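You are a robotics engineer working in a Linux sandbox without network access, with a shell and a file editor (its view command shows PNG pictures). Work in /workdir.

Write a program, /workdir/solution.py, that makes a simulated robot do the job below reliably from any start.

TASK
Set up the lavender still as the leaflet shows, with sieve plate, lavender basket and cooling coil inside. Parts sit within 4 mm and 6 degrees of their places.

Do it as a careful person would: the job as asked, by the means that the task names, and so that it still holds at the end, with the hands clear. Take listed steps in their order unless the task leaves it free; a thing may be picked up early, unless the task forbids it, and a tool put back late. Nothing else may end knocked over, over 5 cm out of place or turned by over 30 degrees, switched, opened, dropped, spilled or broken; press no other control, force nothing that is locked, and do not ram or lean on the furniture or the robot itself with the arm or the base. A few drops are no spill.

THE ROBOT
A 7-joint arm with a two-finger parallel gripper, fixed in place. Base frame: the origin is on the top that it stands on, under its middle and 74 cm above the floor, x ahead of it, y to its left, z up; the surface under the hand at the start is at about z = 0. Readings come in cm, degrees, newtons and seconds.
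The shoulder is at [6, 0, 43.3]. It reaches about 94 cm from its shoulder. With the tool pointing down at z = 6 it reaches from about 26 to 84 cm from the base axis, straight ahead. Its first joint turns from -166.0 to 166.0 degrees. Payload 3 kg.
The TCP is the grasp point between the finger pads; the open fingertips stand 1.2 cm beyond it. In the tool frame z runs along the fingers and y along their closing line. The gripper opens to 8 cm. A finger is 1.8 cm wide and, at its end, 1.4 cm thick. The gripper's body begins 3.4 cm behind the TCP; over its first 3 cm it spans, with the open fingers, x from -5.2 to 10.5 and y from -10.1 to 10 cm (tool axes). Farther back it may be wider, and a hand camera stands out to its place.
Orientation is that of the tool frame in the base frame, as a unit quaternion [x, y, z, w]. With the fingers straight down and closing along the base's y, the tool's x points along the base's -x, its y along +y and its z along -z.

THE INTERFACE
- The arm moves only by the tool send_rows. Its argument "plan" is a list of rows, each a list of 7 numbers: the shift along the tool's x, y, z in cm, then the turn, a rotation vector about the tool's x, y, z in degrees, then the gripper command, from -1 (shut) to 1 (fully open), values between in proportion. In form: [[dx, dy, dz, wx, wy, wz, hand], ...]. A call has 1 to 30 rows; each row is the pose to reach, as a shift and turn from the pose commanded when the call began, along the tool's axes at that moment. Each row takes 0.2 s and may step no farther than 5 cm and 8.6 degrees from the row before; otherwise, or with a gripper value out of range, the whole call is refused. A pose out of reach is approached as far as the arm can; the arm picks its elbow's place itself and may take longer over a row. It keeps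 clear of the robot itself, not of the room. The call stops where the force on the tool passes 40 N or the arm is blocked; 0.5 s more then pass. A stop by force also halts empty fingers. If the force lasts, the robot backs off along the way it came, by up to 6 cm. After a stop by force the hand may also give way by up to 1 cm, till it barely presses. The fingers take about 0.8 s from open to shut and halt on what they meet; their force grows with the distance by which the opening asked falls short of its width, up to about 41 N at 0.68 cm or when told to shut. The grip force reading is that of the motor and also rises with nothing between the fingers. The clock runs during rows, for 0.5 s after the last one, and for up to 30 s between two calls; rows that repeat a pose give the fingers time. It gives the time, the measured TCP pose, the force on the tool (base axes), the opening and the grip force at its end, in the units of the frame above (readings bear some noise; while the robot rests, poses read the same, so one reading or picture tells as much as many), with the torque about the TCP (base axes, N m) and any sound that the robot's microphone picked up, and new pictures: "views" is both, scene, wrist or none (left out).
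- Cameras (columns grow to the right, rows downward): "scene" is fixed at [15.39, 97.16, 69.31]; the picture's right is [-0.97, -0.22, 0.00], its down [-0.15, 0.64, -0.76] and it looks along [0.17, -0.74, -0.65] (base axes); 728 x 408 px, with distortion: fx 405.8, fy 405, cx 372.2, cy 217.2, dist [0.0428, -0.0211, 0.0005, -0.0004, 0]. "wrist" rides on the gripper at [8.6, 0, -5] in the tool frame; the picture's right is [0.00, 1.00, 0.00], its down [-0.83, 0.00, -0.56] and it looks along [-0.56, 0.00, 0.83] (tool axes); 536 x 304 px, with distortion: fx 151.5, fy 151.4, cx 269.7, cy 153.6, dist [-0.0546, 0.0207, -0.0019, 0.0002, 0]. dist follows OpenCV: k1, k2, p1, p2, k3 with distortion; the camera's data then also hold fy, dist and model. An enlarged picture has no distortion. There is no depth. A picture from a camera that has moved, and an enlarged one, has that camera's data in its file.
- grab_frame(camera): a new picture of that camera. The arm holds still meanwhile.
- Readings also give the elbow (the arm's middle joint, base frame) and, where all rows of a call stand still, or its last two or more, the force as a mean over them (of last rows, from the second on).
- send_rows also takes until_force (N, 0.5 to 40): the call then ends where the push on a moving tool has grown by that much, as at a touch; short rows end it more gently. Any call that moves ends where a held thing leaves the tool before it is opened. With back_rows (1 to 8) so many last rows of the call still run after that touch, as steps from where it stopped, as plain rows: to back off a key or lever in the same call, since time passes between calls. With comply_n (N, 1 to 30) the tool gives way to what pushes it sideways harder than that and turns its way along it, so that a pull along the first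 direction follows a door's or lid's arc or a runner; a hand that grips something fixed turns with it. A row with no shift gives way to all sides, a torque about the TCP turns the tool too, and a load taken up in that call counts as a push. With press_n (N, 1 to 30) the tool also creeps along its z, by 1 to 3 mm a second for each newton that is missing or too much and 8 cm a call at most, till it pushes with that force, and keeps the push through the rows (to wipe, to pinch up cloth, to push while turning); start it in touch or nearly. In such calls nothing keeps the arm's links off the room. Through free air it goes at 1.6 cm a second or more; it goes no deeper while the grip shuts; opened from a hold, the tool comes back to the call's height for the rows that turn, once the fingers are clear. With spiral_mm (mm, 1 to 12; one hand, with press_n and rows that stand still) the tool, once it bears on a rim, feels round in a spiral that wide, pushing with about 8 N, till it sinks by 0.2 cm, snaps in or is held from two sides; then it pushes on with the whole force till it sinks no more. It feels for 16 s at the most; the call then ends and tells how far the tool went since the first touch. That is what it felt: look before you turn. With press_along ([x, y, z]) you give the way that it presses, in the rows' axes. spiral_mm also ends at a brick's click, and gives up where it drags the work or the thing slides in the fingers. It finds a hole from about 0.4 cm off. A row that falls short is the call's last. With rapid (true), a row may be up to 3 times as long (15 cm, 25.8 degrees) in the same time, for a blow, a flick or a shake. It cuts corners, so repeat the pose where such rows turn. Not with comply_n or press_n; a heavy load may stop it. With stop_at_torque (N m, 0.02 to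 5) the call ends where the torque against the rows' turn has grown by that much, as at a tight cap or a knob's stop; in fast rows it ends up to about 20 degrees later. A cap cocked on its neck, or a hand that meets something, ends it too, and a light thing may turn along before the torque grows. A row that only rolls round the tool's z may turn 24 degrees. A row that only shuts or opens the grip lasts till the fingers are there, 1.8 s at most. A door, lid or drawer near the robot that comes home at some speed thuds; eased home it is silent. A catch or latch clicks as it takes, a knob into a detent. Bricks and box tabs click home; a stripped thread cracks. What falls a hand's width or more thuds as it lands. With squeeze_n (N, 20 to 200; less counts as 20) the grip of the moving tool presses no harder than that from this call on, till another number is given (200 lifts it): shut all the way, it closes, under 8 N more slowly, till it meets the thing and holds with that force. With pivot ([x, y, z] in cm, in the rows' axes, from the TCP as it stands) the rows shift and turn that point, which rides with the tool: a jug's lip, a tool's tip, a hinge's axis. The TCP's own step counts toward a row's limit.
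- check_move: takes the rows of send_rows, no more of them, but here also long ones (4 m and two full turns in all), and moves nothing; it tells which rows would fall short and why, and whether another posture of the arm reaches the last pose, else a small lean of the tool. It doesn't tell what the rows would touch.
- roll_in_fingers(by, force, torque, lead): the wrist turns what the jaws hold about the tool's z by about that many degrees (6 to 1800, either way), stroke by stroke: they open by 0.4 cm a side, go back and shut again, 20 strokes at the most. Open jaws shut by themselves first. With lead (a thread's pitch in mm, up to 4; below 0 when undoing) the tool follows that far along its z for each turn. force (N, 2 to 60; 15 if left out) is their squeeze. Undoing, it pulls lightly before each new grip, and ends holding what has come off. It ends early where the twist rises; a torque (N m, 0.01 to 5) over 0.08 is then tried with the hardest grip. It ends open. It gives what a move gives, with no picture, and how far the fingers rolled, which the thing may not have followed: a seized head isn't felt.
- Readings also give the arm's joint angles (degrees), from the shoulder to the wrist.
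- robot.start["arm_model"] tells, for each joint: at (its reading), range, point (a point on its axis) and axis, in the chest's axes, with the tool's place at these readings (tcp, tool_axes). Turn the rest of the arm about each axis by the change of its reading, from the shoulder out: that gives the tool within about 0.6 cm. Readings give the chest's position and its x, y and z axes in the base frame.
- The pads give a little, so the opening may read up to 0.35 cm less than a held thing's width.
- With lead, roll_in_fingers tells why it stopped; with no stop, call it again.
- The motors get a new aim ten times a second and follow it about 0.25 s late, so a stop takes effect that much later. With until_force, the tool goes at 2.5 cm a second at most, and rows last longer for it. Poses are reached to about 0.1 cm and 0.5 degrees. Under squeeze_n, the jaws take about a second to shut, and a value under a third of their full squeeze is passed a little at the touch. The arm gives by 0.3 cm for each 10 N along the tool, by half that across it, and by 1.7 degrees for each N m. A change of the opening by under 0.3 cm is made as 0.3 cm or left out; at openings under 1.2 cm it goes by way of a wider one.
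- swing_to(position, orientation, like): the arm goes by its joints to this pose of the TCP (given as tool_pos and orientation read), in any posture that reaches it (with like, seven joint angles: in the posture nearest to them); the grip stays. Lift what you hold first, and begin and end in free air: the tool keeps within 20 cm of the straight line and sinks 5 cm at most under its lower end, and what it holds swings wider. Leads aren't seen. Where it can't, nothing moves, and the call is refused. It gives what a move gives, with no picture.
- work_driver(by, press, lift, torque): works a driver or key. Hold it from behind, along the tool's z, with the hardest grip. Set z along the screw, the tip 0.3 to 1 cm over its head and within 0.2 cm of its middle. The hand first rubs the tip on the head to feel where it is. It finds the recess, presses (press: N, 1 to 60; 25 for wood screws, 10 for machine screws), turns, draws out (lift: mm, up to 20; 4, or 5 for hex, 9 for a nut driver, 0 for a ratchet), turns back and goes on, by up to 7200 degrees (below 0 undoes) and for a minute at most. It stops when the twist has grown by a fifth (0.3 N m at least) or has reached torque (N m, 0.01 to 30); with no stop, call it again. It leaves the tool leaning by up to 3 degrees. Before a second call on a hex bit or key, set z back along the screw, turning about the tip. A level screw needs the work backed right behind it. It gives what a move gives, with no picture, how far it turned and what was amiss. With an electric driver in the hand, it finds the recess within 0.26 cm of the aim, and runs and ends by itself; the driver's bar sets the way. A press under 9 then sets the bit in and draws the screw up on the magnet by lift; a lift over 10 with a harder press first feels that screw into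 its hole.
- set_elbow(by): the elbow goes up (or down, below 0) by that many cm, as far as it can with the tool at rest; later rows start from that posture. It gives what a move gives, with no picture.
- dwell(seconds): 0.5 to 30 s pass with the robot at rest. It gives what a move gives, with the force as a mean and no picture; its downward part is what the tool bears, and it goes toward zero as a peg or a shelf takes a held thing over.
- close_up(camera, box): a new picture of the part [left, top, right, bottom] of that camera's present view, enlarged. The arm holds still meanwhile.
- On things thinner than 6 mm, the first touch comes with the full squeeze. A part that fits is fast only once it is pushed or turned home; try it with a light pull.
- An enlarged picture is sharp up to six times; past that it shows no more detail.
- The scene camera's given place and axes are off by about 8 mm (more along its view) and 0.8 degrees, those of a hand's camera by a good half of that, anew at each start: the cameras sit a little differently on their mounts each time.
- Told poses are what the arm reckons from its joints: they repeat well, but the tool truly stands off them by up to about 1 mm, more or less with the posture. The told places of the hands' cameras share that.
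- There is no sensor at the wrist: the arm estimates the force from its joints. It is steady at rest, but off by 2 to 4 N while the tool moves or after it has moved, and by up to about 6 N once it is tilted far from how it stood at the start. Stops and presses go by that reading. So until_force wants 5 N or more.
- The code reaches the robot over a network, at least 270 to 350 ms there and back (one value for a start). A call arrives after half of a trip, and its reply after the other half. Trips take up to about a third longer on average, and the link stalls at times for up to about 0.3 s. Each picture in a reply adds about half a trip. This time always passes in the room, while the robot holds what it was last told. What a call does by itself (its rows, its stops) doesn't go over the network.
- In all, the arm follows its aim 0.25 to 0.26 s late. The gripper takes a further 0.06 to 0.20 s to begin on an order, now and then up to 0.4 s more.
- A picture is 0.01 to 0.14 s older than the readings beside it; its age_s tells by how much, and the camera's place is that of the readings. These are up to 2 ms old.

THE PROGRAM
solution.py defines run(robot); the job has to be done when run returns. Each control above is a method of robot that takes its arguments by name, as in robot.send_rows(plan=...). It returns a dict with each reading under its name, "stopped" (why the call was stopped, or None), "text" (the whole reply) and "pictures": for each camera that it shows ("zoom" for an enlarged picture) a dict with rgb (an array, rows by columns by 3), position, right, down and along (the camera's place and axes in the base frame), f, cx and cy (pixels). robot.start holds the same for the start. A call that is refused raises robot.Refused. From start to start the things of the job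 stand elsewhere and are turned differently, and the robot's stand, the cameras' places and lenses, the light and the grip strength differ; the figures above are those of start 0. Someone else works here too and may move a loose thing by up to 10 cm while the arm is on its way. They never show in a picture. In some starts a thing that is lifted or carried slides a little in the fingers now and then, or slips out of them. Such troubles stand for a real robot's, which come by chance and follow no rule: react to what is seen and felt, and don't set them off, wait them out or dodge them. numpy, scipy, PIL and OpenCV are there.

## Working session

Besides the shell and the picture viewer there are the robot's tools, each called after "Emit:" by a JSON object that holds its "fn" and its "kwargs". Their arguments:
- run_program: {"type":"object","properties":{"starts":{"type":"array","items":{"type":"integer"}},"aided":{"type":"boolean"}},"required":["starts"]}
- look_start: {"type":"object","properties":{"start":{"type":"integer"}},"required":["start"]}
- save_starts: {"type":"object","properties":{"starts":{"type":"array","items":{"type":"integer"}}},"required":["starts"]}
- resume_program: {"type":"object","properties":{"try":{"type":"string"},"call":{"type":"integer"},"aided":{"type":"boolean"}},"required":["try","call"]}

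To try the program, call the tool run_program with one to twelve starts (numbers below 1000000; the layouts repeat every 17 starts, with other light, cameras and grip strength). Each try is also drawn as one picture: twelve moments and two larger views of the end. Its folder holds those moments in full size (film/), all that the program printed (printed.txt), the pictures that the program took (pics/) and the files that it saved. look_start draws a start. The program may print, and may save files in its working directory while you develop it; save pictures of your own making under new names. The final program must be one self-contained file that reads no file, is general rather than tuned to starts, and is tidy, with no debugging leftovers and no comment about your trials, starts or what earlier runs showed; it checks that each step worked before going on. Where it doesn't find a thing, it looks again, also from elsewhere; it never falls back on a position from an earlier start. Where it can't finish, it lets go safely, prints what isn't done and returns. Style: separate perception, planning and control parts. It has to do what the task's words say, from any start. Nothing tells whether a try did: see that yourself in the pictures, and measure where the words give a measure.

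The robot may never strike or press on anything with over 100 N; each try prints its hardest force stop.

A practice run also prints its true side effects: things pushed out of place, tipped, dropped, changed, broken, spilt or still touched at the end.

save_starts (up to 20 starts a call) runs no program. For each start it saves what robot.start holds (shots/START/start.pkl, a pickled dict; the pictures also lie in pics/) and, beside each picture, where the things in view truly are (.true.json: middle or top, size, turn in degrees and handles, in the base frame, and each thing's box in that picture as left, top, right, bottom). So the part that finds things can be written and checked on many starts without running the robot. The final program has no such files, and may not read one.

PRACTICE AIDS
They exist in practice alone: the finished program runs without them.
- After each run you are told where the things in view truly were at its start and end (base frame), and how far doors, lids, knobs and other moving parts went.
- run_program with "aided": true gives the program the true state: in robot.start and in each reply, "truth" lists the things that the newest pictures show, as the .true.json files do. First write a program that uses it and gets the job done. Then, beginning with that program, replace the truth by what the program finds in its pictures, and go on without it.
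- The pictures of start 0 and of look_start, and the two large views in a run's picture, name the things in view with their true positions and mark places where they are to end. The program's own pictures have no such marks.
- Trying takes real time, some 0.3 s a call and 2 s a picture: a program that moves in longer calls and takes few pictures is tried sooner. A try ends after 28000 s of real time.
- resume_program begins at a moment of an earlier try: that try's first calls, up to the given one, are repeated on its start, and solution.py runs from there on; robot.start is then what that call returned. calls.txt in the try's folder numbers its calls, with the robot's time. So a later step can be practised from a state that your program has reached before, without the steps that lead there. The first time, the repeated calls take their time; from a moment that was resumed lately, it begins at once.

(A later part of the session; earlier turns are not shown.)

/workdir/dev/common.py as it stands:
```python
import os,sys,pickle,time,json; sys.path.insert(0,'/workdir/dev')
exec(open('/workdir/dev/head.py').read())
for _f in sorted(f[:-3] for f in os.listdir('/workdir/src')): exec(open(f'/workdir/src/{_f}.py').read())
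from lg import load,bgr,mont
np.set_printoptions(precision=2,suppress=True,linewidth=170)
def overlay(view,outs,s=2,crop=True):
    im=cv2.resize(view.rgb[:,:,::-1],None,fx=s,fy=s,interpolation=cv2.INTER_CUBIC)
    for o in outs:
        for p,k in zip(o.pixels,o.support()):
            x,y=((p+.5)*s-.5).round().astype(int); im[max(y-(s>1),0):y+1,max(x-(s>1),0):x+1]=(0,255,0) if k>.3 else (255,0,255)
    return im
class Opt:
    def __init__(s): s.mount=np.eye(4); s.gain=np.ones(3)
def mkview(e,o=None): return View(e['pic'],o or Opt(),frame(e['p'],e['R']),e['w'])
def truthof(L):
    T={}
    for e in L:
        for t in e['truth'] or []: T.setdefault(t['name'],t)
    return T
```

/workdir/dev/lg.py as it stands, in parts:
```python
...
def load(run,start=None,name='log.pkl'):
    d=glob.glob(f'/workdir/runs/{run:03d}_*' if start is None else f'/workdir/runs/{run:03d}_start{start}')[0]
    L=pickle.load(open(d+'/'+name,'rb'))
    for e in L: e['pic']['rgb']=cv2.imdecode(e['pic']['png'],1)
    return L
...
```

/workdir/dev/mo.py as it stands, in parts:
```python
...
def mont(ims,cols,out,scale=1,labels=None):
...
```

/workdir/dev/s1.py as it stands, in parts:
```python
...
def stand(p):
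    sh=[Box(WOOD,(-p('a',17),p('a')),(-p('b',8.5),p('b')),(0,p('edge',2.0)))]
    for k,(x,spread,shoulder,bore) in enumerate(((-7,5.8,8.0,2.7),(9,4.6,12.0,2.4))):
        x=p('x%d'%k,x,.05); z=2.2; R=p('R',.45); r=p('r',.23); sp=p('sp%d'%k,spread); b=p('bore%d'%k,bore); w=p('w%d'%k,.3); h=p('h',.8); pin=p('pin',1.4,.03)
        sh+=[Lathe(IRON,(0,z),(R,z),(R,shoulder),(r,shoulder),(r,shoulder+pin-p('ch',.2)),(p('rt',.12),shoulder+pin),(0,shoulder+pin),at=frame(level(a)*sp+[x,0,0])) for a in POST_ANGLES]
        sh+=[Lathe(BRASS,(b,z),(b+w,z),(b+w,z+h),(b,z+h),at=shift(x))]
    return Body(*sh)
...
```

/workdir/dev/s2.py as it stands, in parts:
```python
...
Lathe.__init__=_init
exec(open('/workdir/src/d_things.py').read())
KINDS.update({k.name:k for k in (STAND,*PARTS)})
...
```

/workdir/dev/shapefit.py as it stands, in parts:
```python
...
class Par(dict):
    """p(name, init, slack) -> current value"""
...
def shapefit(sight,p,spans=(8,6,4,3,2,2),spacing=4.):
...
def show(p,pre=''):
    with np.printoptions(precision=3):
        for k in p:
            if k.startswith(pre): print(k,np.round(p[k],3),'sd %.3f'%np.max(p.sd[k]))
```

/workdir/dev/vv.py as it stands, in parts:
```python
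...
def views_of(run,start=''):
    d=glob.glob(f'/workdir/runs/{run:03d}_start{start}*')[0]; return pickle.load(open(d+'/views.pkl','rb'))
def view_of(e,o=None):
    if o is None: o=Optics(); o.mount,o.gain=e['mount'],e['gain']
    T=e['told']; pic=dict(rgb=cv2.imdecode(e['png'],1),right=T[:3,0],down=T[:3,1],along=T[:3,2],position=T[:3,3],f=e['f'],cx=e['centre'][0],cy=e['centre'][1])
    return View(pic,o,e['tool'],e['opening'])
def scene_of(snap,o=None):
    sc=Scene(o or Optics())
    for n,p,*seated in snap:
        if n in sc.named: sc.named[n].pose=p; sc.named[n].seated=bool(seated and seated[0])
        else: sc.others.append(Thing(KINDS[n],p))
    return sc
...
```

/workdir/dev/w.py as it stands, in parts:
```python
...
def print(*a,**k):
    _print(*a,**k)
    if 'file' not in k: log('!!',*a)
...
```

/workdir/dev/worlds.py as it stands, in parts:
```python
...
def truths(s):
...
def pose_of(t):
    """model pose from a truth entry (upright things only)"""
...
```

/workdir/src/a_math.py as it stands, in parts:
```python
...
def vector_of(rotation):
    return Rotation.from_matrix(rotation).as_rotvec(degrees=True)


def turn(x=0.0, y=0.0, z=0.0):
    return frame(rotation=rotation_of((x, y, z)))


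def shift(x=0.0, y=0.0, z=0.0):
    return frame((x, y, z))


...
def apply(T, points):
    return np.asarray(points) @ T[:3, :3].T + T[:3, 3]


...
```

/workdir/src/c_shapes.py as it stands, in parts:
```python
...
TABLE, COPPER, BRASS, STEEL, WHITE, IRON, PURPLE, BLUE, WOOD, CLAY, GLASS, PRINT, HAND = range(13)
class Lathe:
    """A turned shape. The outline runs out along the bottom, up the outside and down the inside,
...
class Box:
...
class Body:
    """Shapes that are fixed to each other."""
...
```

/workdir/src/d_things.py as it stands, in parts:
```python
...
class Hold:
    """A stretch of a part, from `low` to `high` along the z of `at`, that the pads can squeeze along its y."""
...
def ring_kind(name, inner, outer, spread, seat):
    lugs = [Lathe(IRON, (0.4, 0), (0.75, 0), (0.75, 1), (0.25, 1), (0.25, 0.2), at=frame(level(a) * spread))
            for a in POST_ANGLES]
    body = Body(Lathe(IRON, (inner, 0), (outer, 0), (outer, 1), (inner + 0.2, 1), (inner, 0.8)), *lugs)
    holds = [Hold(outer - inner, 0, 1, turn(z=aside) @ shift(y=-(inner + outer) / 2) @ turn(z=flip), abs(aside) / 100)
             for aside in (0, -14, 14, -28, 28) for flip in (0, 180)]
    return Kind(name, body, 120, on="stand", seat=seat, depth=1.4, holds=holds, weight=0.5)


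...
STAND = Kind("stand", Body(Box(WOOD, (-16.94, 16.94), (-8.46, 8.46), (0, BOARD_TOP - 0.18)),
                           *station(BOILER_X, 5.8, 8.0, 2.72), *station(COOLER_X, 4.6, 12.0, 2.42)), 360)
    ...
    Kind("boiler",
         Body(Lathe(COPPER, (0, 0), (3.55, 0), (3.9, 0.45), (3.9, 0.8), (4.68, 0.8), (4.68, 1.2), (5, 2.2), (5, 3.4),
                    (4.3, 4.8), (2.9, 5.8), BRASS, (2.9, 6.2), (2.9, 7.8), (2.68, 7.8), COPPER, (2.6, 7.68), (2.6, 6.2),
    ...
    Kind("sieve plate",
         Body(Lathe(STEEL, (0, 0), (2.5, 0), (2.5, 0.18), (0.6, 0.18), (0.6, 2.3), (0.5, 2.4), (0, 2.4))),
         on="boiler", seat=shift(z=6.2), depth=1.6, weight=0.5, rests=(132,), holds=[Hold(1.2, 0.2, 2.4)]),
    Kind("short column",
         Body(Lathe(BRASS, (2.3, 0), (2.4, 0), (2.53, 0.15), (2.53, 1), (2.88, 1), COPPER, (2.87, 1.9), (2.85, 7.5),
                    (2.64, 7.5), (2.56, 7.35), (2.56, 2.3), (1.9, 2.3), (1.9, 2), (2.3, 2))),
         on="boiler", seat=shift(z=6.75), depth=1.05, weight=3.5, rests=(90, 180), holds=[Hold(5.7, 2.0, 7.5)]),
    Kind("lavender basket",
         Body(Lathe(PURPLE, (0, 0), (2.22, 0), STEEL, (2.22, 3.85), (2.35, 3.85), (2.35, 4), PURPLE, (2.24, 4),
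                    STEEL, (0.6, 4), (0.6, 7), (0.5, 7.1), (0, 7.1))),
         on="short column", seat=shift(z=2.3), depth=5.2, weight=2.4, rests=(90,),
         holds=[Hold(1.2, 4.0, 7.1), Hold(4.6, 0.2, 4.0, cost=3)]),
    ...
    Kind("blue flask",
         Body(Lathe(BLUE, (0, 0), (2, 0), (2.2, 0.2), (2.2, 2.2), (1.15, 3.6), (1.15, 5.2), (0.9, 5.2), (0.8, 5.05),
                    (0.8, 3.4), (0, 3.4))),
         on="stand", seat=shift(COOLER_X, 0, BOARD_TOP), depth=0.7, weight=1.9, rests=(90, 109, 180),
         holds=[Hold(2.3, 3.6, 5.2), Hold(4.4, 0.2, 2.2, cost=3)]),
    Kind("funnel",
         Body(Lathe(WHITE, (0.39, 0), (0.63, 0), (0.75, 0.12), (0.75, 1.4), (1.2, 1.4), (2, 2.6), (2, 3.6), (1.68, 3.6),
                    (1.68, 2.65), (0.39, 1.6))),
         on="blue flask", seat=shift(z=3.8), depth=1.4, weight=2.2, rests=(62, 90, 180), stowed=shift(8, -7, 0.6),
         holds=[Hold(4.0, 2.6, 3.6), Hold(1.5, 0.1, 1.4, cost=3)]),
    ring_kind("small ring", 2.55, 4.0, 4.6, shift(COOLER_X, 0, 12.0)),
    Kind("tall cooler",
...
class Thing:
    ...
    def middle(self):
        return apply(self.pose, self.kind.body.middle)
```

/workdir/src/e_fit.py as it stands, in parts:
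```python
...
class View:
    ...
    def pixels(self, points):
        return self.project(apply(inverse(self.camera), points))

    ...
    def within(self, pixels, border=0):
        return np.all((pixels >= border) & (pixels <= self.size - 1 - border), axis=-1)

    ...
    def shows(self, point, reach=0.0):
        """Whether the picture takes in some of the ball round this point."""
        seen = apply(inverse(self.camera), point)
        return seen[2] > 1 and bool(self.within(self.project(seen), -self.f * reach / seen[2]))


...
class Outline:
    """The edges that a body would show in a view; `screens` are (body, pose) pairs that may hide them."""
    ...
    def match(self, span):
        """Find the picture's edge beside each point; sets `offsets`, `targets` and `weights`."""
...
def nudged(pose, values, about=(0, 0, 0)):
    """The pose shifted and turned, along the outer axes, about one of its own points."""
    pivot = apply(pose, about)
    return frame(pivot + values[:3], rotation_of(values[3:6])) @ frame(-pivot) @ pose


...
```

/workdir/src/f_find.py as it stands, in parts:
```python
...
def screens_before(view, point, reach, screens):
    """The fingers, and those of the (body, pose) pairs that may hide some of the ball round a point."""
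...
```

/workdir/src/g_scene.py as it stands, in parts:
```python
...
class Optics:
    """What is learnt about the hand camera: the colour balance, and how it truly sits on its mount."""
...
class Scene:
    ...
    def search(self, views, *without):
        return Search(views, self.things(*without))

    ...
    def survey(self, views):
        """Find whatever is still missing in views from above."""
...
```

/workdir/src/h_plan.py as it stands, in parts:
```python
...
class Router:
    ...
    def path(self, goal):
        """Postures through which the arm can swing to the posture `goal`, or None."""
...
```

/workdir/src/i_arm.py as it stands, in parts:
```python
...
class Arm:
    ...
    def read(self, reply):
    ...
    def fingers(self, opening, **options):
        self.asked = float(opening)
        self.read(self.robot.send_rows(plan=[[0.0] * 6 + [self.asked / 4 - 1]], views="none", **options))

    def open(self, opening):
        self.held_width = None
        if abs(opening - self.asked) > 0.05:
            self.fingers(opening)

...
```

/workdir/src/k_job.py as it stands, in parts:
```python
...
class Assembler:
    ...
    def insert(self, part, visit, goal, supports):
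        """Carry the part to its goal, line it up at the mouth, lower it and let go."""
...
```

View /workdir/v/a.png

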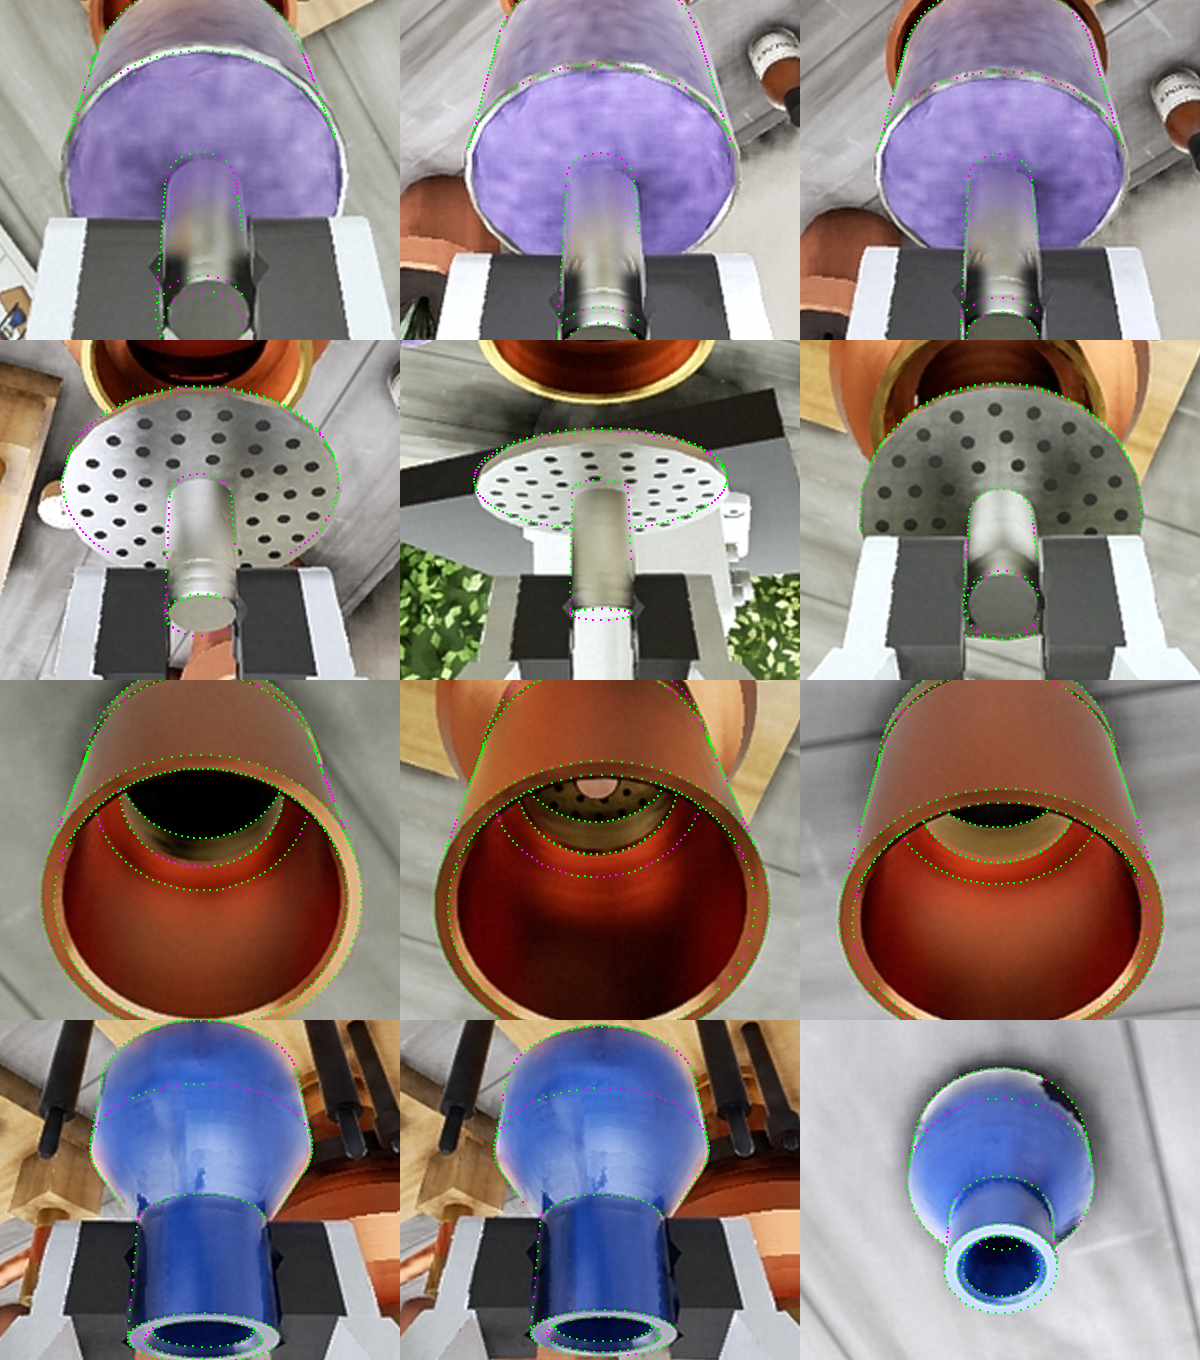

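```bash
cd /workdir && python3 - <<'E'
p='src/d_things.py'; s=open(p).read()
def rep(a,b):
    global s
    assert a in s,a
    s=s.replace(a,b)
rep("(0.75, 0), (0.75, 1), (0.25, 1), (0.25, 0.2)","(0.74, 0), (0.74, 1), (0.27, 1), (0.27, 0.2)")
rep("(inner + 0.2, 1), (inner, 0.8)","(inner + 0.12, 1), (inner, 0.88)")
rep('"small ring", 2.55, 4.0','"small ring", 2.67, 4.0')
rep("(0.6, 0.18), (0.6, 2.3), (0.5, 2.4), (0, 2.4)","(0.59, 0.18), (0.59, 2.4), (0, 2.4)")
rep("""Body(Lathe(BRASS, (2.3, 0), (2.4, 0), (2.53, 0.15), (2.53, 1), (2.88, 1), COPPER, (2.87, 1.9), (2.85, 7.5),
                    (2.64, 7.5), (2.56, 7.35), (2.56, 2.3), (1.9, 2.3), (1.9, 2), (2.3, 2))),""",
"""Body(Lathe(BRASS, (2.2, 0), (2.4, 0), (2.52, 0.15), (2.52, 1.1), (2.88, 1.1), COPPER, (2.85, 1.9), (2.85, 7.5),
                    (2.65, 7.5), (2.55, 7.38), (2.55, 2.25), (1.93, 2.25), BRASS, (1.93, 2.1), (2.2, 1.9))),""")
rep("seat=shift(z=6.75), depth=1.05","seat=shift(z=6.72), depth=1.1")
rep("seat=shift(z=2.3), depth=5.2","seat=shift(z=2.28), depth=5.2")
rep("""PURPLE, (0, 0), (2.22, 0), STEEL, (2.22, 3.85), (2.35, 3.85), (2.35, 4), PURPLE, (2.24, 4),
                    STEEL, (0.6, 4), (0.6, 7), (0.5, 7.1), (0, 7.1))""","""PURPLE, (0, 0), (2.3, 0), STEEL, (2.3, 3.87), (2.37, 3.87), (2.37, 4), PURPLE, (2.25, 4),
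                    STEEL, (0.59, 4), (0.59, 7.1), (0, 7.1))""")
rep("(2, 0), (2.2, 0.2), (2.2, 2.2), (1.15, 3.6), (1.15, 5.2), (0.9, 5.2), (0.8, 5.05),\n                    (0.8, 3.4), (0, 3.4)","(1.95, 0), (2.2, 0.3), (2.2, 2), (1.15, 3.42), (1.15, 5.2), (0.89, 5.2),\n                    (0.78, 5.07), (0.78, 3.4), (0, 3.4)")
rep("Hold(2.3, 3.6, 5.2), Hold(4.4, 0.2, 2.2, cost=3)","Hold(2.3, 3.45, 5.2), Hold(4.4, 0.3, 2.0, cost=3)")
rep("WHITE, (0.39, 0), (0.63, 0)","WHITE, (0.32, 0), (0.62, 0)"); rep("(1.68, 2.65), (0.39, 1.6)","(1.68, 2.6), (0.32, 1.55)")
rep("(3.9, 0.8), (4.68, 0.8), (4.68, 1.2), (5, 2.2)","(3.9, 0.9), (4.7, 0.9), (4.7, 1.2), (5, 2.15)")
open(p,'w').write(s)
E
awk '/===== small/,0' runs/020_start4/log.txt | head -32 | cut -c1-200
```

```text
 499  671s ===== small ring
 499  672s  plan small ring c6.9(1.2 4.0) grasp [ 0.   -3.27  1.49] w 1.4500000000000002 tilts 8 8 open 3.45 2.6500000000000004 depth 0.0 1.4 1s
 504  676s     refit cooling coil s0.59 err[0.67 0.22 0.  ] tilt 0.0/0
 504  676s     refit parts board s0.60 err[ 0.36 -0.2   0.  ] tilt 0.0/0 yaw0.2
 505  676s     refit small ring s0.50 err[0.09 0.05 0.  ] tilt 0.0/0 yaw0.4
 508  679s     refit small ring s0.41 err[0.12 0.2  0.  ] tilt 0.0/0 yaw0.9
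 516  688s   held [8, 13, 13, 39, 26, 26, 39] shift [0.27 0.09 0.38] [0.3 0.1 0.8] err[-1.12 -0.05  0.35] tilt 0.3/0 yaw6.3  w1.40 F [-1.8 -2.1 -1.6]
 516  688s  insert small ring c3.4 [32.22 -4.03 11.97] tilt 8 [ -1.   7.   9. 160. 144. -15. -66.]
 518  692s   posture off [-8.96  0.1  10.2   0.68 -4.24 -0.67  5.4 ]
 519  692s     refit stand s0.46 err[ 0.1  -0.02  0.01] tilt 0.2/0 yaw0.3
 519  692s   held [20, 43, 44, 46, 46] shift [ 0.38 -0.08  0.38] [0.3 0.1 0.8] err[0.97 0.76 0.29] tilt 0.2/0 yaw6.1 toseat [ 0.2  -0.01  5.42] 0.3 w1.40 F [-0.7 -0.5 -0.7]
 526  698s     refit stand s0.54 err[ 0.08 -0.02  0.01] tilt 0.2/0 yaw0.3
 526  698s   held [28, 45, 45, 53] shift [ 0.33 -0.06  0.33] [0.3 0.1 0.8] err[1.02 0.78 0.34] tilt 0.2/0 yaw6.5 toseat [-0.04 -0.    1.96] 0.2 w1.40 F [-1.   0.7  0.7]
 529  700s     refit stand s0.51 err[0.09 0.02 0.01] tilt 0.2/0 yaw0.3
 529  700s   held [41, 49, 47, 50] shift [ 0.29 -0.09  0.34] [0.3 0.1 0.8] err[0.99 0.85 0.27] tilt 0.4/0 yaw6.2 toseat [0.02 0.03 2.09] 0.3 w1.40 F [ 0.1 -1.3 -0.1]
 530  702s   stop send_rows stopped in row 4: touch; t [-0.7, 0.9, 0.4] [28.94, -4.85, 14.81]
 531  703s     refit stand s0.54 err[ 0.1  -0.02  0.01] tilt 0.2/0 yaw0.3
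 531  703s   held [30, 49, 47, 54] shift [ 0.36 -0.06  0.36] [0.3 0.1 0.8] err[1.03 0.77 0.34] tilt 0.4/0 yaw6.2 toseat [-0.05 -0.    1.76] 0.3 w1.40 F [-0.7  0.9  0.4]
 532  706s   stop send_rows stopped in row 2: touch; t [-0.1, -0.3, 0.2] [28.91, -4.87, 14.8]
 533  707s     refit stand s0.52 err[ 0.1  -0.03  0.01] tilt 0.2/0 yaw0.3
 533  707s   held [45, 48, 48, 51] shift [ 0.36 -0.06  0.36] [0.3 0.1 0.8] err[1.   0.75 0.33] tilt 0.4/0 yaw6.2 toseat [-0.08 -0.01  1.75] 0.3 w1.40 F [-0.1 -0.3  0.2]
 533  707s !! small ring: it stopped 1.7 cm short of its seat
 536  710s   held [35, 47, 47] shift [ 0.31 -0.06  0.35] [0.3 0.1 0.8] err[0.98 0.8  0.36] tilt 0.1/0 yaw6.2  w1.40 F [-0.3  0.2 -1.1]
 536  710s  insert small ring c2.5 [32.24 -4.06 11.98] tilt 8 [ -2.   6.   9. 160. 144. -15. -66.]
 537  712s   posture off [-8.97  0.   10.11  0.71 -3.88 -0.4   4.9 ]
 538  712s     refit stand s0.51 err[ 0.05 -0.    0.01] tilt 0.2/0 yaw0.3
 538  712s   held [44, 45, 44, 50] shift [ 0.31 -0.06  0.35] [0.3 0.1 0.8] err[0.97 0.8  0.31] tilt 0.1/0 yaw6.3 toseat [0.04 0.   5.42] 0.1 w1.40 F [-0.3  0.6 -1.1]
 545  717s     refit stand s0.53 err[ 0.08 -0.    0.01] tilt 0.2/0 yaw0.3
 545  717s   held [43, 50, 50, 53] shift [ 0.34 -0.06  0.37] [0.3 0.1 0.8] err[0.98 0.84 0.37] tilt 0.2/0 yaw6.3 toseat [ 0.02 -0.06  2.09] 0.1 w1.40 F [-0.4  0.1  1.7]
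 546  719s   stop send_rows stopped in row 4: touch; t [0.9, -0.8, 0.3] [28.93, -4.92, 14.82]
 547  720s     refit stand s0.51 err[ 0.11 -0.01  0.01] tilt 0.2/0 yaw0.3
 547  720s   held [42, 48, 48, 51] shift [ 0.36 -0.08  0.39] [0.3 0.1 0.8] err[0.94 0.82 0.37] tilt 0.3/0 yaw6.2 toseat [-0.06 -0.06  1.78] 0.2 w1.40 F [ 0.9 -0.8  0.3]
```

```bash
cd /workdir/dev && OMP_NUM_THREADS=1 python3 vv.py 20:4 small,stand 508 516 529 531
```

```text
(no output)
```

View /workdir/v/a.png

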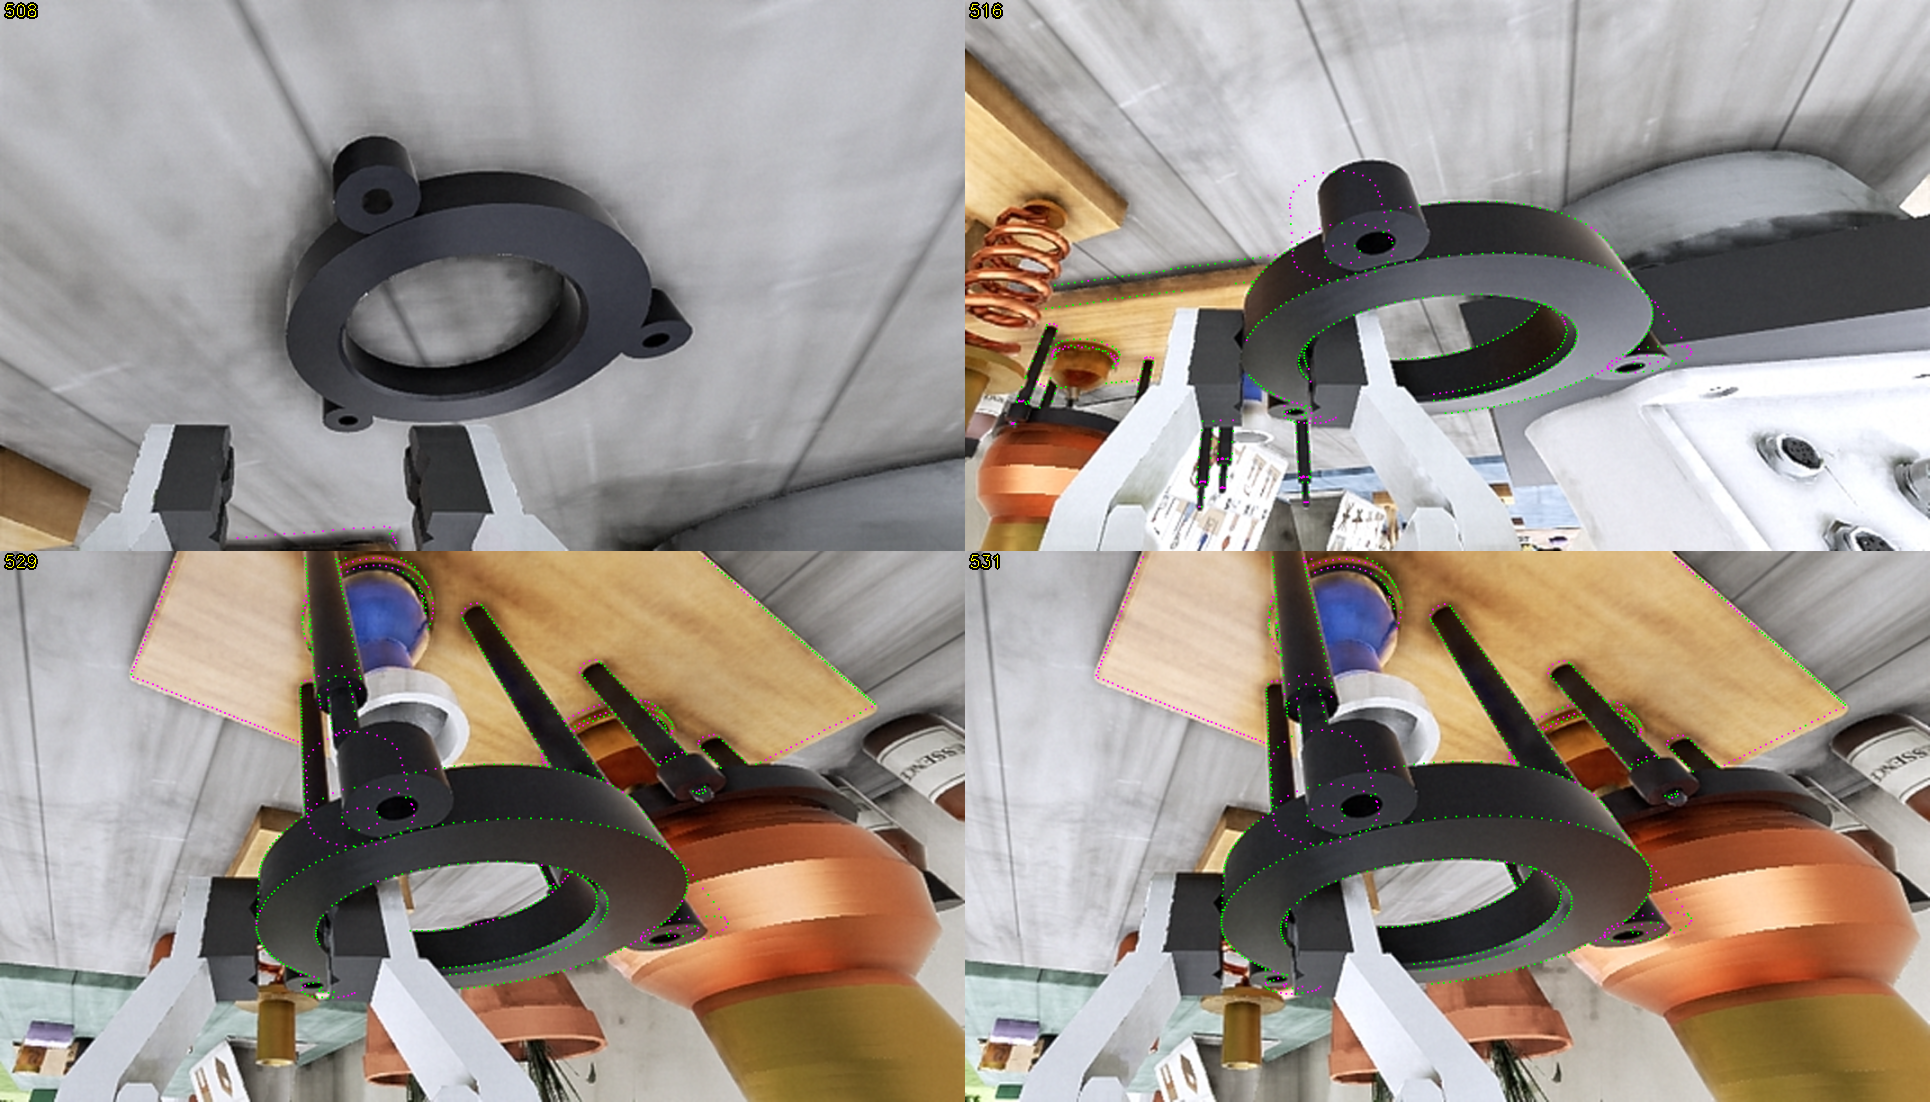

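```bash
cd /workdir && awk '/===== sieve/,/===== short/' runs/020_start7/log.txt | grep -v 'refit' | cut -c1-190;  awk '/===== onion/,0' runs/020_start7/log.txt | head -32 | cut -c1-190
```

```text
 132  207s ===== sieve plate
 132  209s  plan sieve plate c5.3(0.3 3.6) grasp [0.   0.   2.73] w 1.2 tilts 22 22 open 3.2 1.7999999999999998 depth 0.0 1.6 2s
 148  227s   held [18, 58, 54] shift [-0.02 -0.39  0.16] [0. 0. 0.] err[-0.1   0.41  0.13] tilt 0.2/0  w1.10 F [-1.  -1.4  0.1]
 148  227s  PARK sieve plate c0.2 [27.09 34.67  0.  ] tilt 22 [ 56.  30.   2. 136.  -3.  36.   0.]
 150  230s   held [49, 47, 50] shift [-0.02 -0.39  0.16] [0. 0. 0.] err[-0.22  0.34  0.18] tilt 0.1/0  w1.10 F [-1.1 -1.3  0.7]
 157  237s   held [46, 57, 58] shift [-0.13 -0.37  0.2 ] [0. 0. 0.] err[-0.35  0.28  0.24] tilt 0.4/0  w1.10 F [-0.4 -1.1  0.6]
 160  239s   held [59, 56, 61] shift [-0.13 -0.37  0.2 ] [0. 0. 0.] err[-0.33  0.28  0.22] tilt 0.2/0  w1.10 F [-1.  -1.3  0.7]
 161  241s   stop send_rows stopped in row 4: touch; t [-1.2, -0.4, -0.1] [27.47, 34.56, 2.72]
 162  241s   held [50, 54, 58] shift [-0.21 -0.37  0.33] [0. 0. 0.] err[-0.28  0.29  0.37] tilt 0.1/0  w1.10 F [-1.2 -0.4 -0.1]
 165  247s  plan sieve plate c5.5(0.1 4.0) grasp [0.   0.   2.73] w 1.2 tilts 22 22 open 3.2 1.7999999999999998 depth 0.0 1.6 2s
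 180  263s   held [19, 57, 56] shift [ 0.12 -0.37  0.02] [0. 0. 0.] err[-0.3   0.35  0.24] tilt 0.3/0  w1.07 F [-1.  -0.3 -0.2]
 180  263s  PARK sieve plate c0.1 [27.09 34.67  0.  ] tilt 22 [ 54.  30.   4. 136.  -5.  36.   2.]
 182  266s   held [52, 56, 57] shift [ 0.12 -0.37  0.02] [0. 0. 0.] err[-0.24  0.35  0.3 ] tilt 0.1/0  w1.07 F [-1.2 -1.   1.6]
 189  272s   held [33, 58, 58] shift [-0.   -0.41  0.07] [0. 0. 0.] err[-0.29  0.25  0.31] tilt 0.3/0  w1.07 F [-2.1 -0.1  1.1]
 190  273s   stop send_rows stopped in row 4: touch; t [-0.5, -1.6, 2.6] [27.35, 34.4, 3.06]
 191  274s   held [54, 56, 58] shift [-0.   -0.41  0.07] [0. 0. 0.] err[-0.28  0.34  0.39] tilt 0.3/0  w1.07 F [-0.5 -1.6  2.6]
 194  279s  plan sieve plate c5.5(0.1 4.0) grasp [0.   0.   2.73] w 1.2 tilts 22 22 open 3.2 1.7999999999999998 depth 0.0 1.6 2s
 207  290s   stop send_rows stopped in row 7: the held thing left the tool; the commande [-0.6, -1.2, 0.7] [26.98, 34.62, 5.88]
 207  290s !! sieve plate: the part has left the fingers
 209  292s  FIND sieve plate
 217  305s   FOLLOW sieve plate True [26.93 34.52  1.35] err[-0.16  0.14  0.12] tilt 1.3/0 4s
 217  306s  plan sieve plate c6.0(0.5 4.1) grasp [0.   0.   2.73] w 1.2 tilts 21 22 open 3.2 1.7999999999999998 depth 0.0 1.6 2s
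 232  325s   held [19, 57, 53] shift [-0.12 -0.34  0.06] [0. 0. 0.] err[-0.25  0.33  0.24] tilt 1.6/1  w1.10 F [-0.6 -0.3  0.5]
 232  325s  insert sieve plate c3.9 [33.7  -9.44 14.56] tilt 22 [-23.  -8.   4. 161.   3.  49.   2.]
 235  330s   held [25, 51, 50, 56] shift [-0.16 -0.25  0.06] [ 0. -0.  0.] err[0.15 0.16 0.29] tilt 0.5/1 toseat [-0.12  0.34  5.74] 0.1 w1.10 F [-0.4  0.3  1.7]
 242  335s   held [48, 54, 55, 51] shift [-0.26 -0.24  0.1 ] [ 0. -0.  0.] err[0.16 0.24 0.34] tilt 0.4/1 toseat [-0.11  0.03  2.39] 0.2 w1.10 F [-0.2 -0.2 -0.1]
 245  337s   held [52, 54, 51, 52] shift [-0.26 -0.24  0.1 ] [ 0. -0.  0.] err[0.16 0.2  0.33] tilt 0.4/1 toseat [-0.01 -0.01  2.38] 0.2 w1.10 F [-0.9 -0.7  0.5]
 246  342s   stop send_rows stopped in row 11: touch;  [-0.2, -0.4, 1.8] [33.85, -9.82, 17.15]
 247  343s   held [33, 34, 35, 48, 9] shift [-0.26 -0.24  0.1 ] [ 0. -0.  0.] err[0.18 0.19 0.3 ] tilt 0.4/0 toseat [ 0.   -0.03  0.05] 0.2 w1.10 F [-0.2 -0.4  1.8]
 251  349s   sits [47, 48, 16] err[0.19 0.2  0.25] tilt 0.4/0 rel [ 0.03 -0.03 -0.  ]
 251  349s ===== short column
 326  445s ===== onion dome
 326  446s  plan onion dome c1.3(0.5 0.3) grasp [0.   0.   6.77] w 2.15 tilts 15 15 open 4.15 3.3499999999999996 depth 0.0 1.0 0s
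 331  450s     refit onion dome s0.43 err[-0.34  0.38  0.  ] tilt 0.0/0
 334  452s     refit onion dome s0.45 err[-0.36  0.33  0.  ] tilt 0.0/0
 342  462s   held [18, 65, 65] shift [-0.16 -0.39  0.25] [-0. -0. -0.] err[-0.35  0.23  0.3 ] tilt 0.0/0  w2.15 F [-0.5 -1.2 -0.6]
 342  462s  insert onion dome c0.7 [33.88 -9.46 21.61] tilt 15 [-18. -30.   1. 160.  -3.  64. -12.]
 345  468s     refit short column s0.47 err[0.07 0.24 0.26] tilt 0.4/0
 345  468s   held [22, 63, 62, 47, 13] shift [-0.25 -0.34  0.25] [-0. -0. -0.] err[0.01 0.25 0.33] tilt 0.4/0 toseat [-0.02 -0.07  6.03] 0.1 w2.12 F [ 0.7 -0.8  0. ]
 352  475s     refit short column s0.42 err[0.05 0.26 0.26] tilt 0.4/0
 352  475s   held [45, 66, 64, 41, 9] shift [-0.26 -0.28  0.25] [-0. -0. -0.] err[-0.    0.24  0.33] tilt 0.5/0 toseat [ 0.1  -0.09  1.73] 0.2 w2.12 F [-0.4 -0.4  0.8]
 355  477s     refit short column s0.44 err[0.03 0.22 0.26] tilt 0.4/0
 355  477s   held [57, 64, 62, 43, 10] shift [-0.26 -0.28  0.25] [-0. -0. -0.] err[-0.    0.28  0.33] tilt 0.6/0 toseat [ 0.03 -0.02  1.73] 0.3 w2.12 F [0.1 0.  0.1]
 357  482s     refit short column s0.29 err[0.03 0.21 0.26] tilt 0.4/0
 357  482s   held [65, 66, 65, 28, 7] shift [-0.26 -0.28  0.25] [-0. -0. -0.] err[-0.02  0.3   0.35] tilt 0.1/0 toseat [-0.02  0.01  0.04] 0.3 w2.12 F [-1.6 -0.5  4. ]
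 361  488s     refit short column s0.21 err[-0.37  0.19  0.26] tilt 0.4/0
 361  489s   NOT SITS [8, 65, 68] err[-0.04  0.29  0.3 ] tilt 0.4/0 rel [0.37 0.03 0.  ]
 361  489s     refit short column s0.00 err[-0.37  0.19  0.26] tilt 0.4/0
 361  489s   NOT SITS [0, 0, 0] err[-0.04  0.29  0.3 ] tilt 0.4/0 rel [0.37 0.03 0.  ]
 361  489s !! onion dome: it has not stayed in its seat
 361  489s  FIND onion dome
 362  489s   FOLLOW onion dome False [33.65 -9.51 25.11] err[-0.04  0.29  0.3 ] tilt 0.4/0 0s
 419  560s !! onion dome: there is no way to take it
 419  563s !! onion dome: there is no way to take it
 419  566s !! onion dome: there is no way to take it
 419  569s !! onion dome: there is no way to take it
 419  573s !! onion dome: there is no way to take it
 419  576s !! onion dome: there is no way to take it
 419  576s !! Stopped: the onion dome could not be seated
 419  576s !! Not done: ['onion dome', 'blue flask', 'funnel', 'small ring', 'tall cooler', 'cooling coil', 'swan neck', 'thermometer']
```

```bash
cd /workdir/dev && cat > /tmp/a.py <<'E'
import sys; sys.path.insert(0,'/workdir/dev')
from vv import *
M=pickle.load(open('/workdir/dev/mounts.pkl','rb'))
out=[]
for rs in [(20,4),(19,7)]:
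    V=views_of(*rs); o=Optics(); o.mount,o.gain=M[rs],V[-1]['gain']
    L=[]
    for e in V:
        v=view_of(e,o); P=v.pixels(apply(v.tool,v.fingers.shapes[0].middle[None]*[[1,1,1],[1,-1,1]]))
        if v.within(P,25).all() and not e.get('held'): L.append((e['n'],round(e['f']),e['opening']))
    print(rs,L)
    n=max(L,key=lambda x:x[1]*(1+x[2]/8))[0]; v=view_of(next(e for e in V if e['n']==n),o)
    out.append(overlay(v,[Outline(v,v.camera,v.fingers,v.tool).match(2)],3)[400:])
cv2.imwrite('/workdir/v/a.png',np.vstack(out))
E
OMP_NUM_THREADS=1 python3 /tmp/a.py
```

```text
(20, 4) [(45, 147, 3.17), (49, 265, 3.17), (87, 147, 3.2), (118, 147, 3.17), (122, 273, 3.17), (133, 147, 3.2), (138, 147, 3.2), (142, 275, 3.2), (170, 147, 7.78), (201, 147, 3.24), (205, 266, 3.24), (233, 147, 7.67), (237, 290, 7.67), (266, 147, 3.2), (302, 147, 4.18), (334, 147, 4.36), (338, 256, 4.36), (370, 147, 5.98), (374, 256, 5.98), (422, 147, 6.01), (471, 147, 6.01), (504, 147, 3.49), (508, 256, 3.49)]
(19, 7) [(6, 292, 8.0), (11, 292, 8.0), (16, 292, 8.0), (21, 292, 8.0), (26, 292, 8.0), (31, 292, 8.0), (47, 147, 3.19), (51, 278, 3.19), (81, 147, 3.22), (85, 285, 3.22), (111, 147, 7.8), (115, 147, 7.8), (147, 147, 3.16), (151, 246, 3.16), (178, 147, 3.19), (182, 248, 3.19), (209, 147, 7.74), (213, 284, 7.74), (244, 147, 3.16)]
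```

View /workdir/v/a.png

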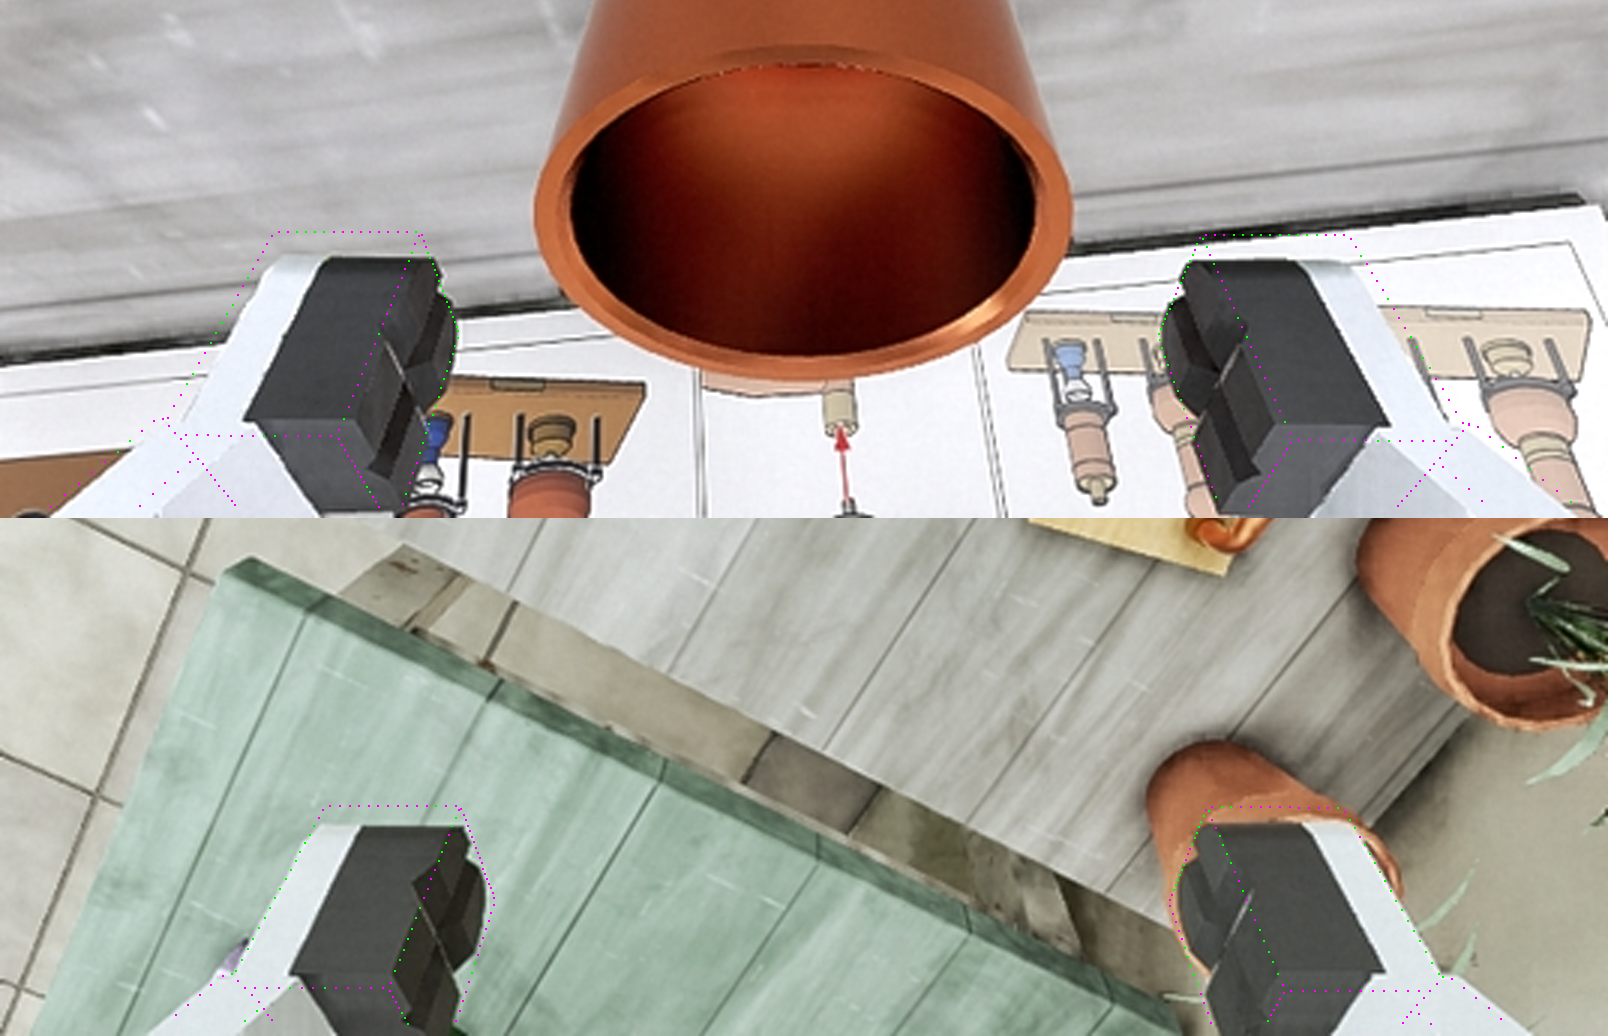

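```bash
cd /workdir/dev && cat d3.py && cat > s3.py <<'E'
from vv import *
exec(open('/workdir/dev/shapefit.py').read().split('\n',1)[1])
D=[]; M0=pickle.load(open('mounts.pkl','rb'))
for r,s in [(19,4),(19,7)]:
    V=views_of(r,s); first=next(e['n'] for e in V if e.get('held')); 
    tr=next(t for e in V for t in e['truth'] if t['name']=='still stand'); P=pose_of(tr)
    o=Optics(); o.mount,o.gain=M0[r,s],V[-1]['gain']; vs=[]; fs=[]
    for e in V:
        if e['n']>first+22: break
        v=view_of(e,o); sc=scene_of(e['after'] if e['n']>=first-10 else next(e for e in V if e['n']>=first-12)['before'])
        if v.shows(sc.stand.middle,6): vs.append((v,screens_before(v,sc.stand.middle,20,sc.search([v],sc.stand).screens)))
        if e['opening']>7.9 and v.shows(apply(v.tool,[0,4,-.5])): fs.append(v)
    D.append((r,s,o.mount,P,vs,fs)); print(r,s,len(vs),len(fs))
for s in (0,1,2,3,5,6,8,9,12,15):
    W=pickle.load(open(f'w{s}.pkl','rb')); o=Optics(); o.mount,o.gain=W['mount'],W['gain']; sc=scene_of(W['things'],o)
    L=survey(s); V=[mkview(e,o) for e in L]; P=pose_of(next(t for t in truths(s) if t['name']=='still stand'))
    vs=[(v,screens_before(v,sc.stand.middle,20,sc.search([v],sc.stand).screens)) for v in V if v.shows(sc.stand.middle,6)]
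    fs=[v for v in V if v.shows(apply(v.tool,[0,4,-.5]))][:6]
    D.append((0,s,o.mount,P,vs,fs)); print(s,len(vs),len(fs))
def sight(p):
    S=[]; pads=Body(*[Box(HAND,(-.88,.88),(4+p('in',.05),4+p('out',.9)),(p('back',-.6),p('tip',.93)),at=turn(z=a)) for a in (0,180)])
    for r,s,mount,P,vs,fs in D:
        m=mount@nudged(np.eye(4),p('m%d_%d'%(r,s),np.zeros(6),.5)); x=p('p%d_%d'%(r,s),np.zeros(3),[.05,.05,.4]); T=nudged(P,[x[0],x[1],0,0,0,x[2]])
        S+=[(v,v.told@m,STAND.body,T,scr) for v,scr in vs]+[(v,v.told@m,pads,v.tool,()) for v in fs]
    return S
p=Par(); t=time.time(); O=shapefit(sight,p,(12,8,5,3,2,2),5.); show(p); print(time.time()-t)
M={(r,s):mount@nudged(np.eye(4),p['m%d_%d'%(r,s)]) for r,s,mount,*_ in D}; pickle.dump(M,open('mounts2.pkl','wb'))
for k,m in M.items(): print(k,m[:3,3],vector_of(m[:3,:3]))
F=[o for o in O if np.abs(o.points).max()<6]
mont([overlay(o.view,[o],2)[440:] for o in F[::9]],1,'/workdir/v/a.png',1)
E
OMP_NUM_THREADS=1 timeout 570 python3 s3.py
```

```text
from worlds import *
def detect(s):
    o=Optics(); V=[mkview(e,o) for e in survey(s)]; T=truths(s)
    t0=time.time(); o.balance(V); sc=Scene(o); sc.survey(V); dt=time.time()-t0
    out=[]; errs=[]
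    for t in sc.things():
        if t.kind is WALL: continue
        tr=[u for u in T if KINDS[u['name']] is t.kind]
        e=min([np.linalg.norm(t.middle[:2]-u['centre'][:2]) for u in tr]+[99]) if t.kind is not LEAFLET else min([np.linalg.norm(t.pose[:2,3]-u['centre'][:2]) for u in tr]+[99])
        sc_=sc.search(V,t).fitted(t.kind,t.pose,RESTING/100,(2,)).score
        if t.kind.on and e<(1.9 if "ring" in t.name else 1.0): errs.append((round(float(sc_),2),t.name[:10]))
        else: out.append('%s(%.0f,%.0f|%.0f) s%.2f e%.1f'%(t.name[-7:],*t.middle[:2],heading(t.pose[:3,0]),sc_,e))
    print(s,'%.0fs'%dt,'MISSING' if sc.missing() else '',[t.name for t in sc.missing()],len(errs),sorted(errs)[:2],'; '.join(out),flush=True)
    pickle.dump(dict(things=[(t.name,t.pose) for t in sc.things()],gain=o.gain,mount=o.mount),open(f'/workdir/dev/w{s}.pkl','wb'))
if __name__=='__main__':
    for s in map(int,sys.argv[1:]): detect(s)
19 4 14 0
19 7 14 6
0 3 6
1 6 6
2 4 6
3 4 6
5 4 6
6 3 6
8 3 6
9 3 6
12 6 6
15 4 6
in 0.045 sd 0.007
out 0.975 sd 0.009
back -0.496 sd 0.010
tip 1.064 sd 0.012
m19_4 [-0.003 -0.002 -0.01  -0.008  0.007  0.006] sd 0.026
p19_4 [ 0.064 -0.026  0.167] sd 0.037
m19_7 [-0.003 -0.002 -0.006 -0.007  0.006 -0.008] sd 0.024
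p19_7 [-0.117 -0.001 -0.102] sd 0.034
m0_0 [-0.136 -0.229  0.112 -0.147  0.073  0.123] sd 0.088
p0_0 [-0.038 -0.029  0.311] sd 0.096
m0_1 [ 0.016 -0.122  0.023 -0.034  0.121 -0.111] sd 0.067
p0_1 [ 0.026 -0.081  0.24 ] sd 0.081
m0_2 [ 0.097 -0.149  0.246 -0.116  0.059 -0.155] sd 0.074
p0_2 [-0.044 -0.054  0.03 ] sd 0.098
m0_3 [-0.061 -0.386 -0.005 -0.412  0.011  0.057] sd 0.083
p0_3 [ 0.029 -0.016  0.154] sd 0.096
m0_5 [ 0.37  -0.382 -0.077 -0.431 -0.85   0.084] sd 0.101
p0_5 [ 0.01   0.078 -0.298] sd 0.100
m0_6 [-0.097 -0.115  0.105 -0.045  0.109  0.046] sd 0.100
p0_6 [-0.064 -0.004 -0.101] sd 0.111
m0_8 [ 0.045 -0.195  0.097 -0.176 -0.041 -0.039] sd 0.094
p0_8 [-0.022  0.021 -0.306] sd 0.110
m0_9 [-0.143 -0.11   0.344 -0.01   0.173  0.028] sd 0.100
p0_9 [-0.055 -0.023  0.72 ] sd 0.116
m0_12 [ 0.031 -0.005  0.105  0.011  0.039 -0.061] sd 0.068
p0_12 [-0.071 -0.079 -0.071] sd 0.083
m0_15 [ 0.12  -0.231  0.066 -0.105  0.092 -0.201] sd 0.079
p0_15 [0.053 0.002 0.232] sd 0.097
16.985615491867065
(19, 4) [-0.15 -0.45  0.91] [ 0.09 -0.27 -0.1 ]
(19, 7) [-0.12 -0.52  0.29] [-0.15 -0.16  0.19]
(0, 0) [-0.13 -0.52  0.03] [-0.27  0.38  0.31]
(0, 1) [ 0.09  0.04 -0.51] [-0.11  0.61  0.31]
(0, 2) [0.32 0.13 0.39] [-0.45  0.18  0.14]
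(0, 3) [ 0.19  0.08 -0.32] [-0.74 -0.26  0.07]
(0, 5) [ 0.01 -0.39  0.1 ] [-0.64 -0.67 -0.1 ]
(0, 6) [-0.37  0.02 -0.49] [ 0.12 -0.05 -0.23]
(0, 8) [ 0.18  0.21 -0.39] [-0.61 -0.2  -0.04]
(0, 9) [-0.28 -0.03  0.61] [-0.18  0.05 -0.15]
(0, 12) [ 0.03  0.   -0.17] [-0.24  0.49  0.22]
(0, 15) [-0.1  -0.49 -0.12] [ 0.04 -0.04 -0.42]
```

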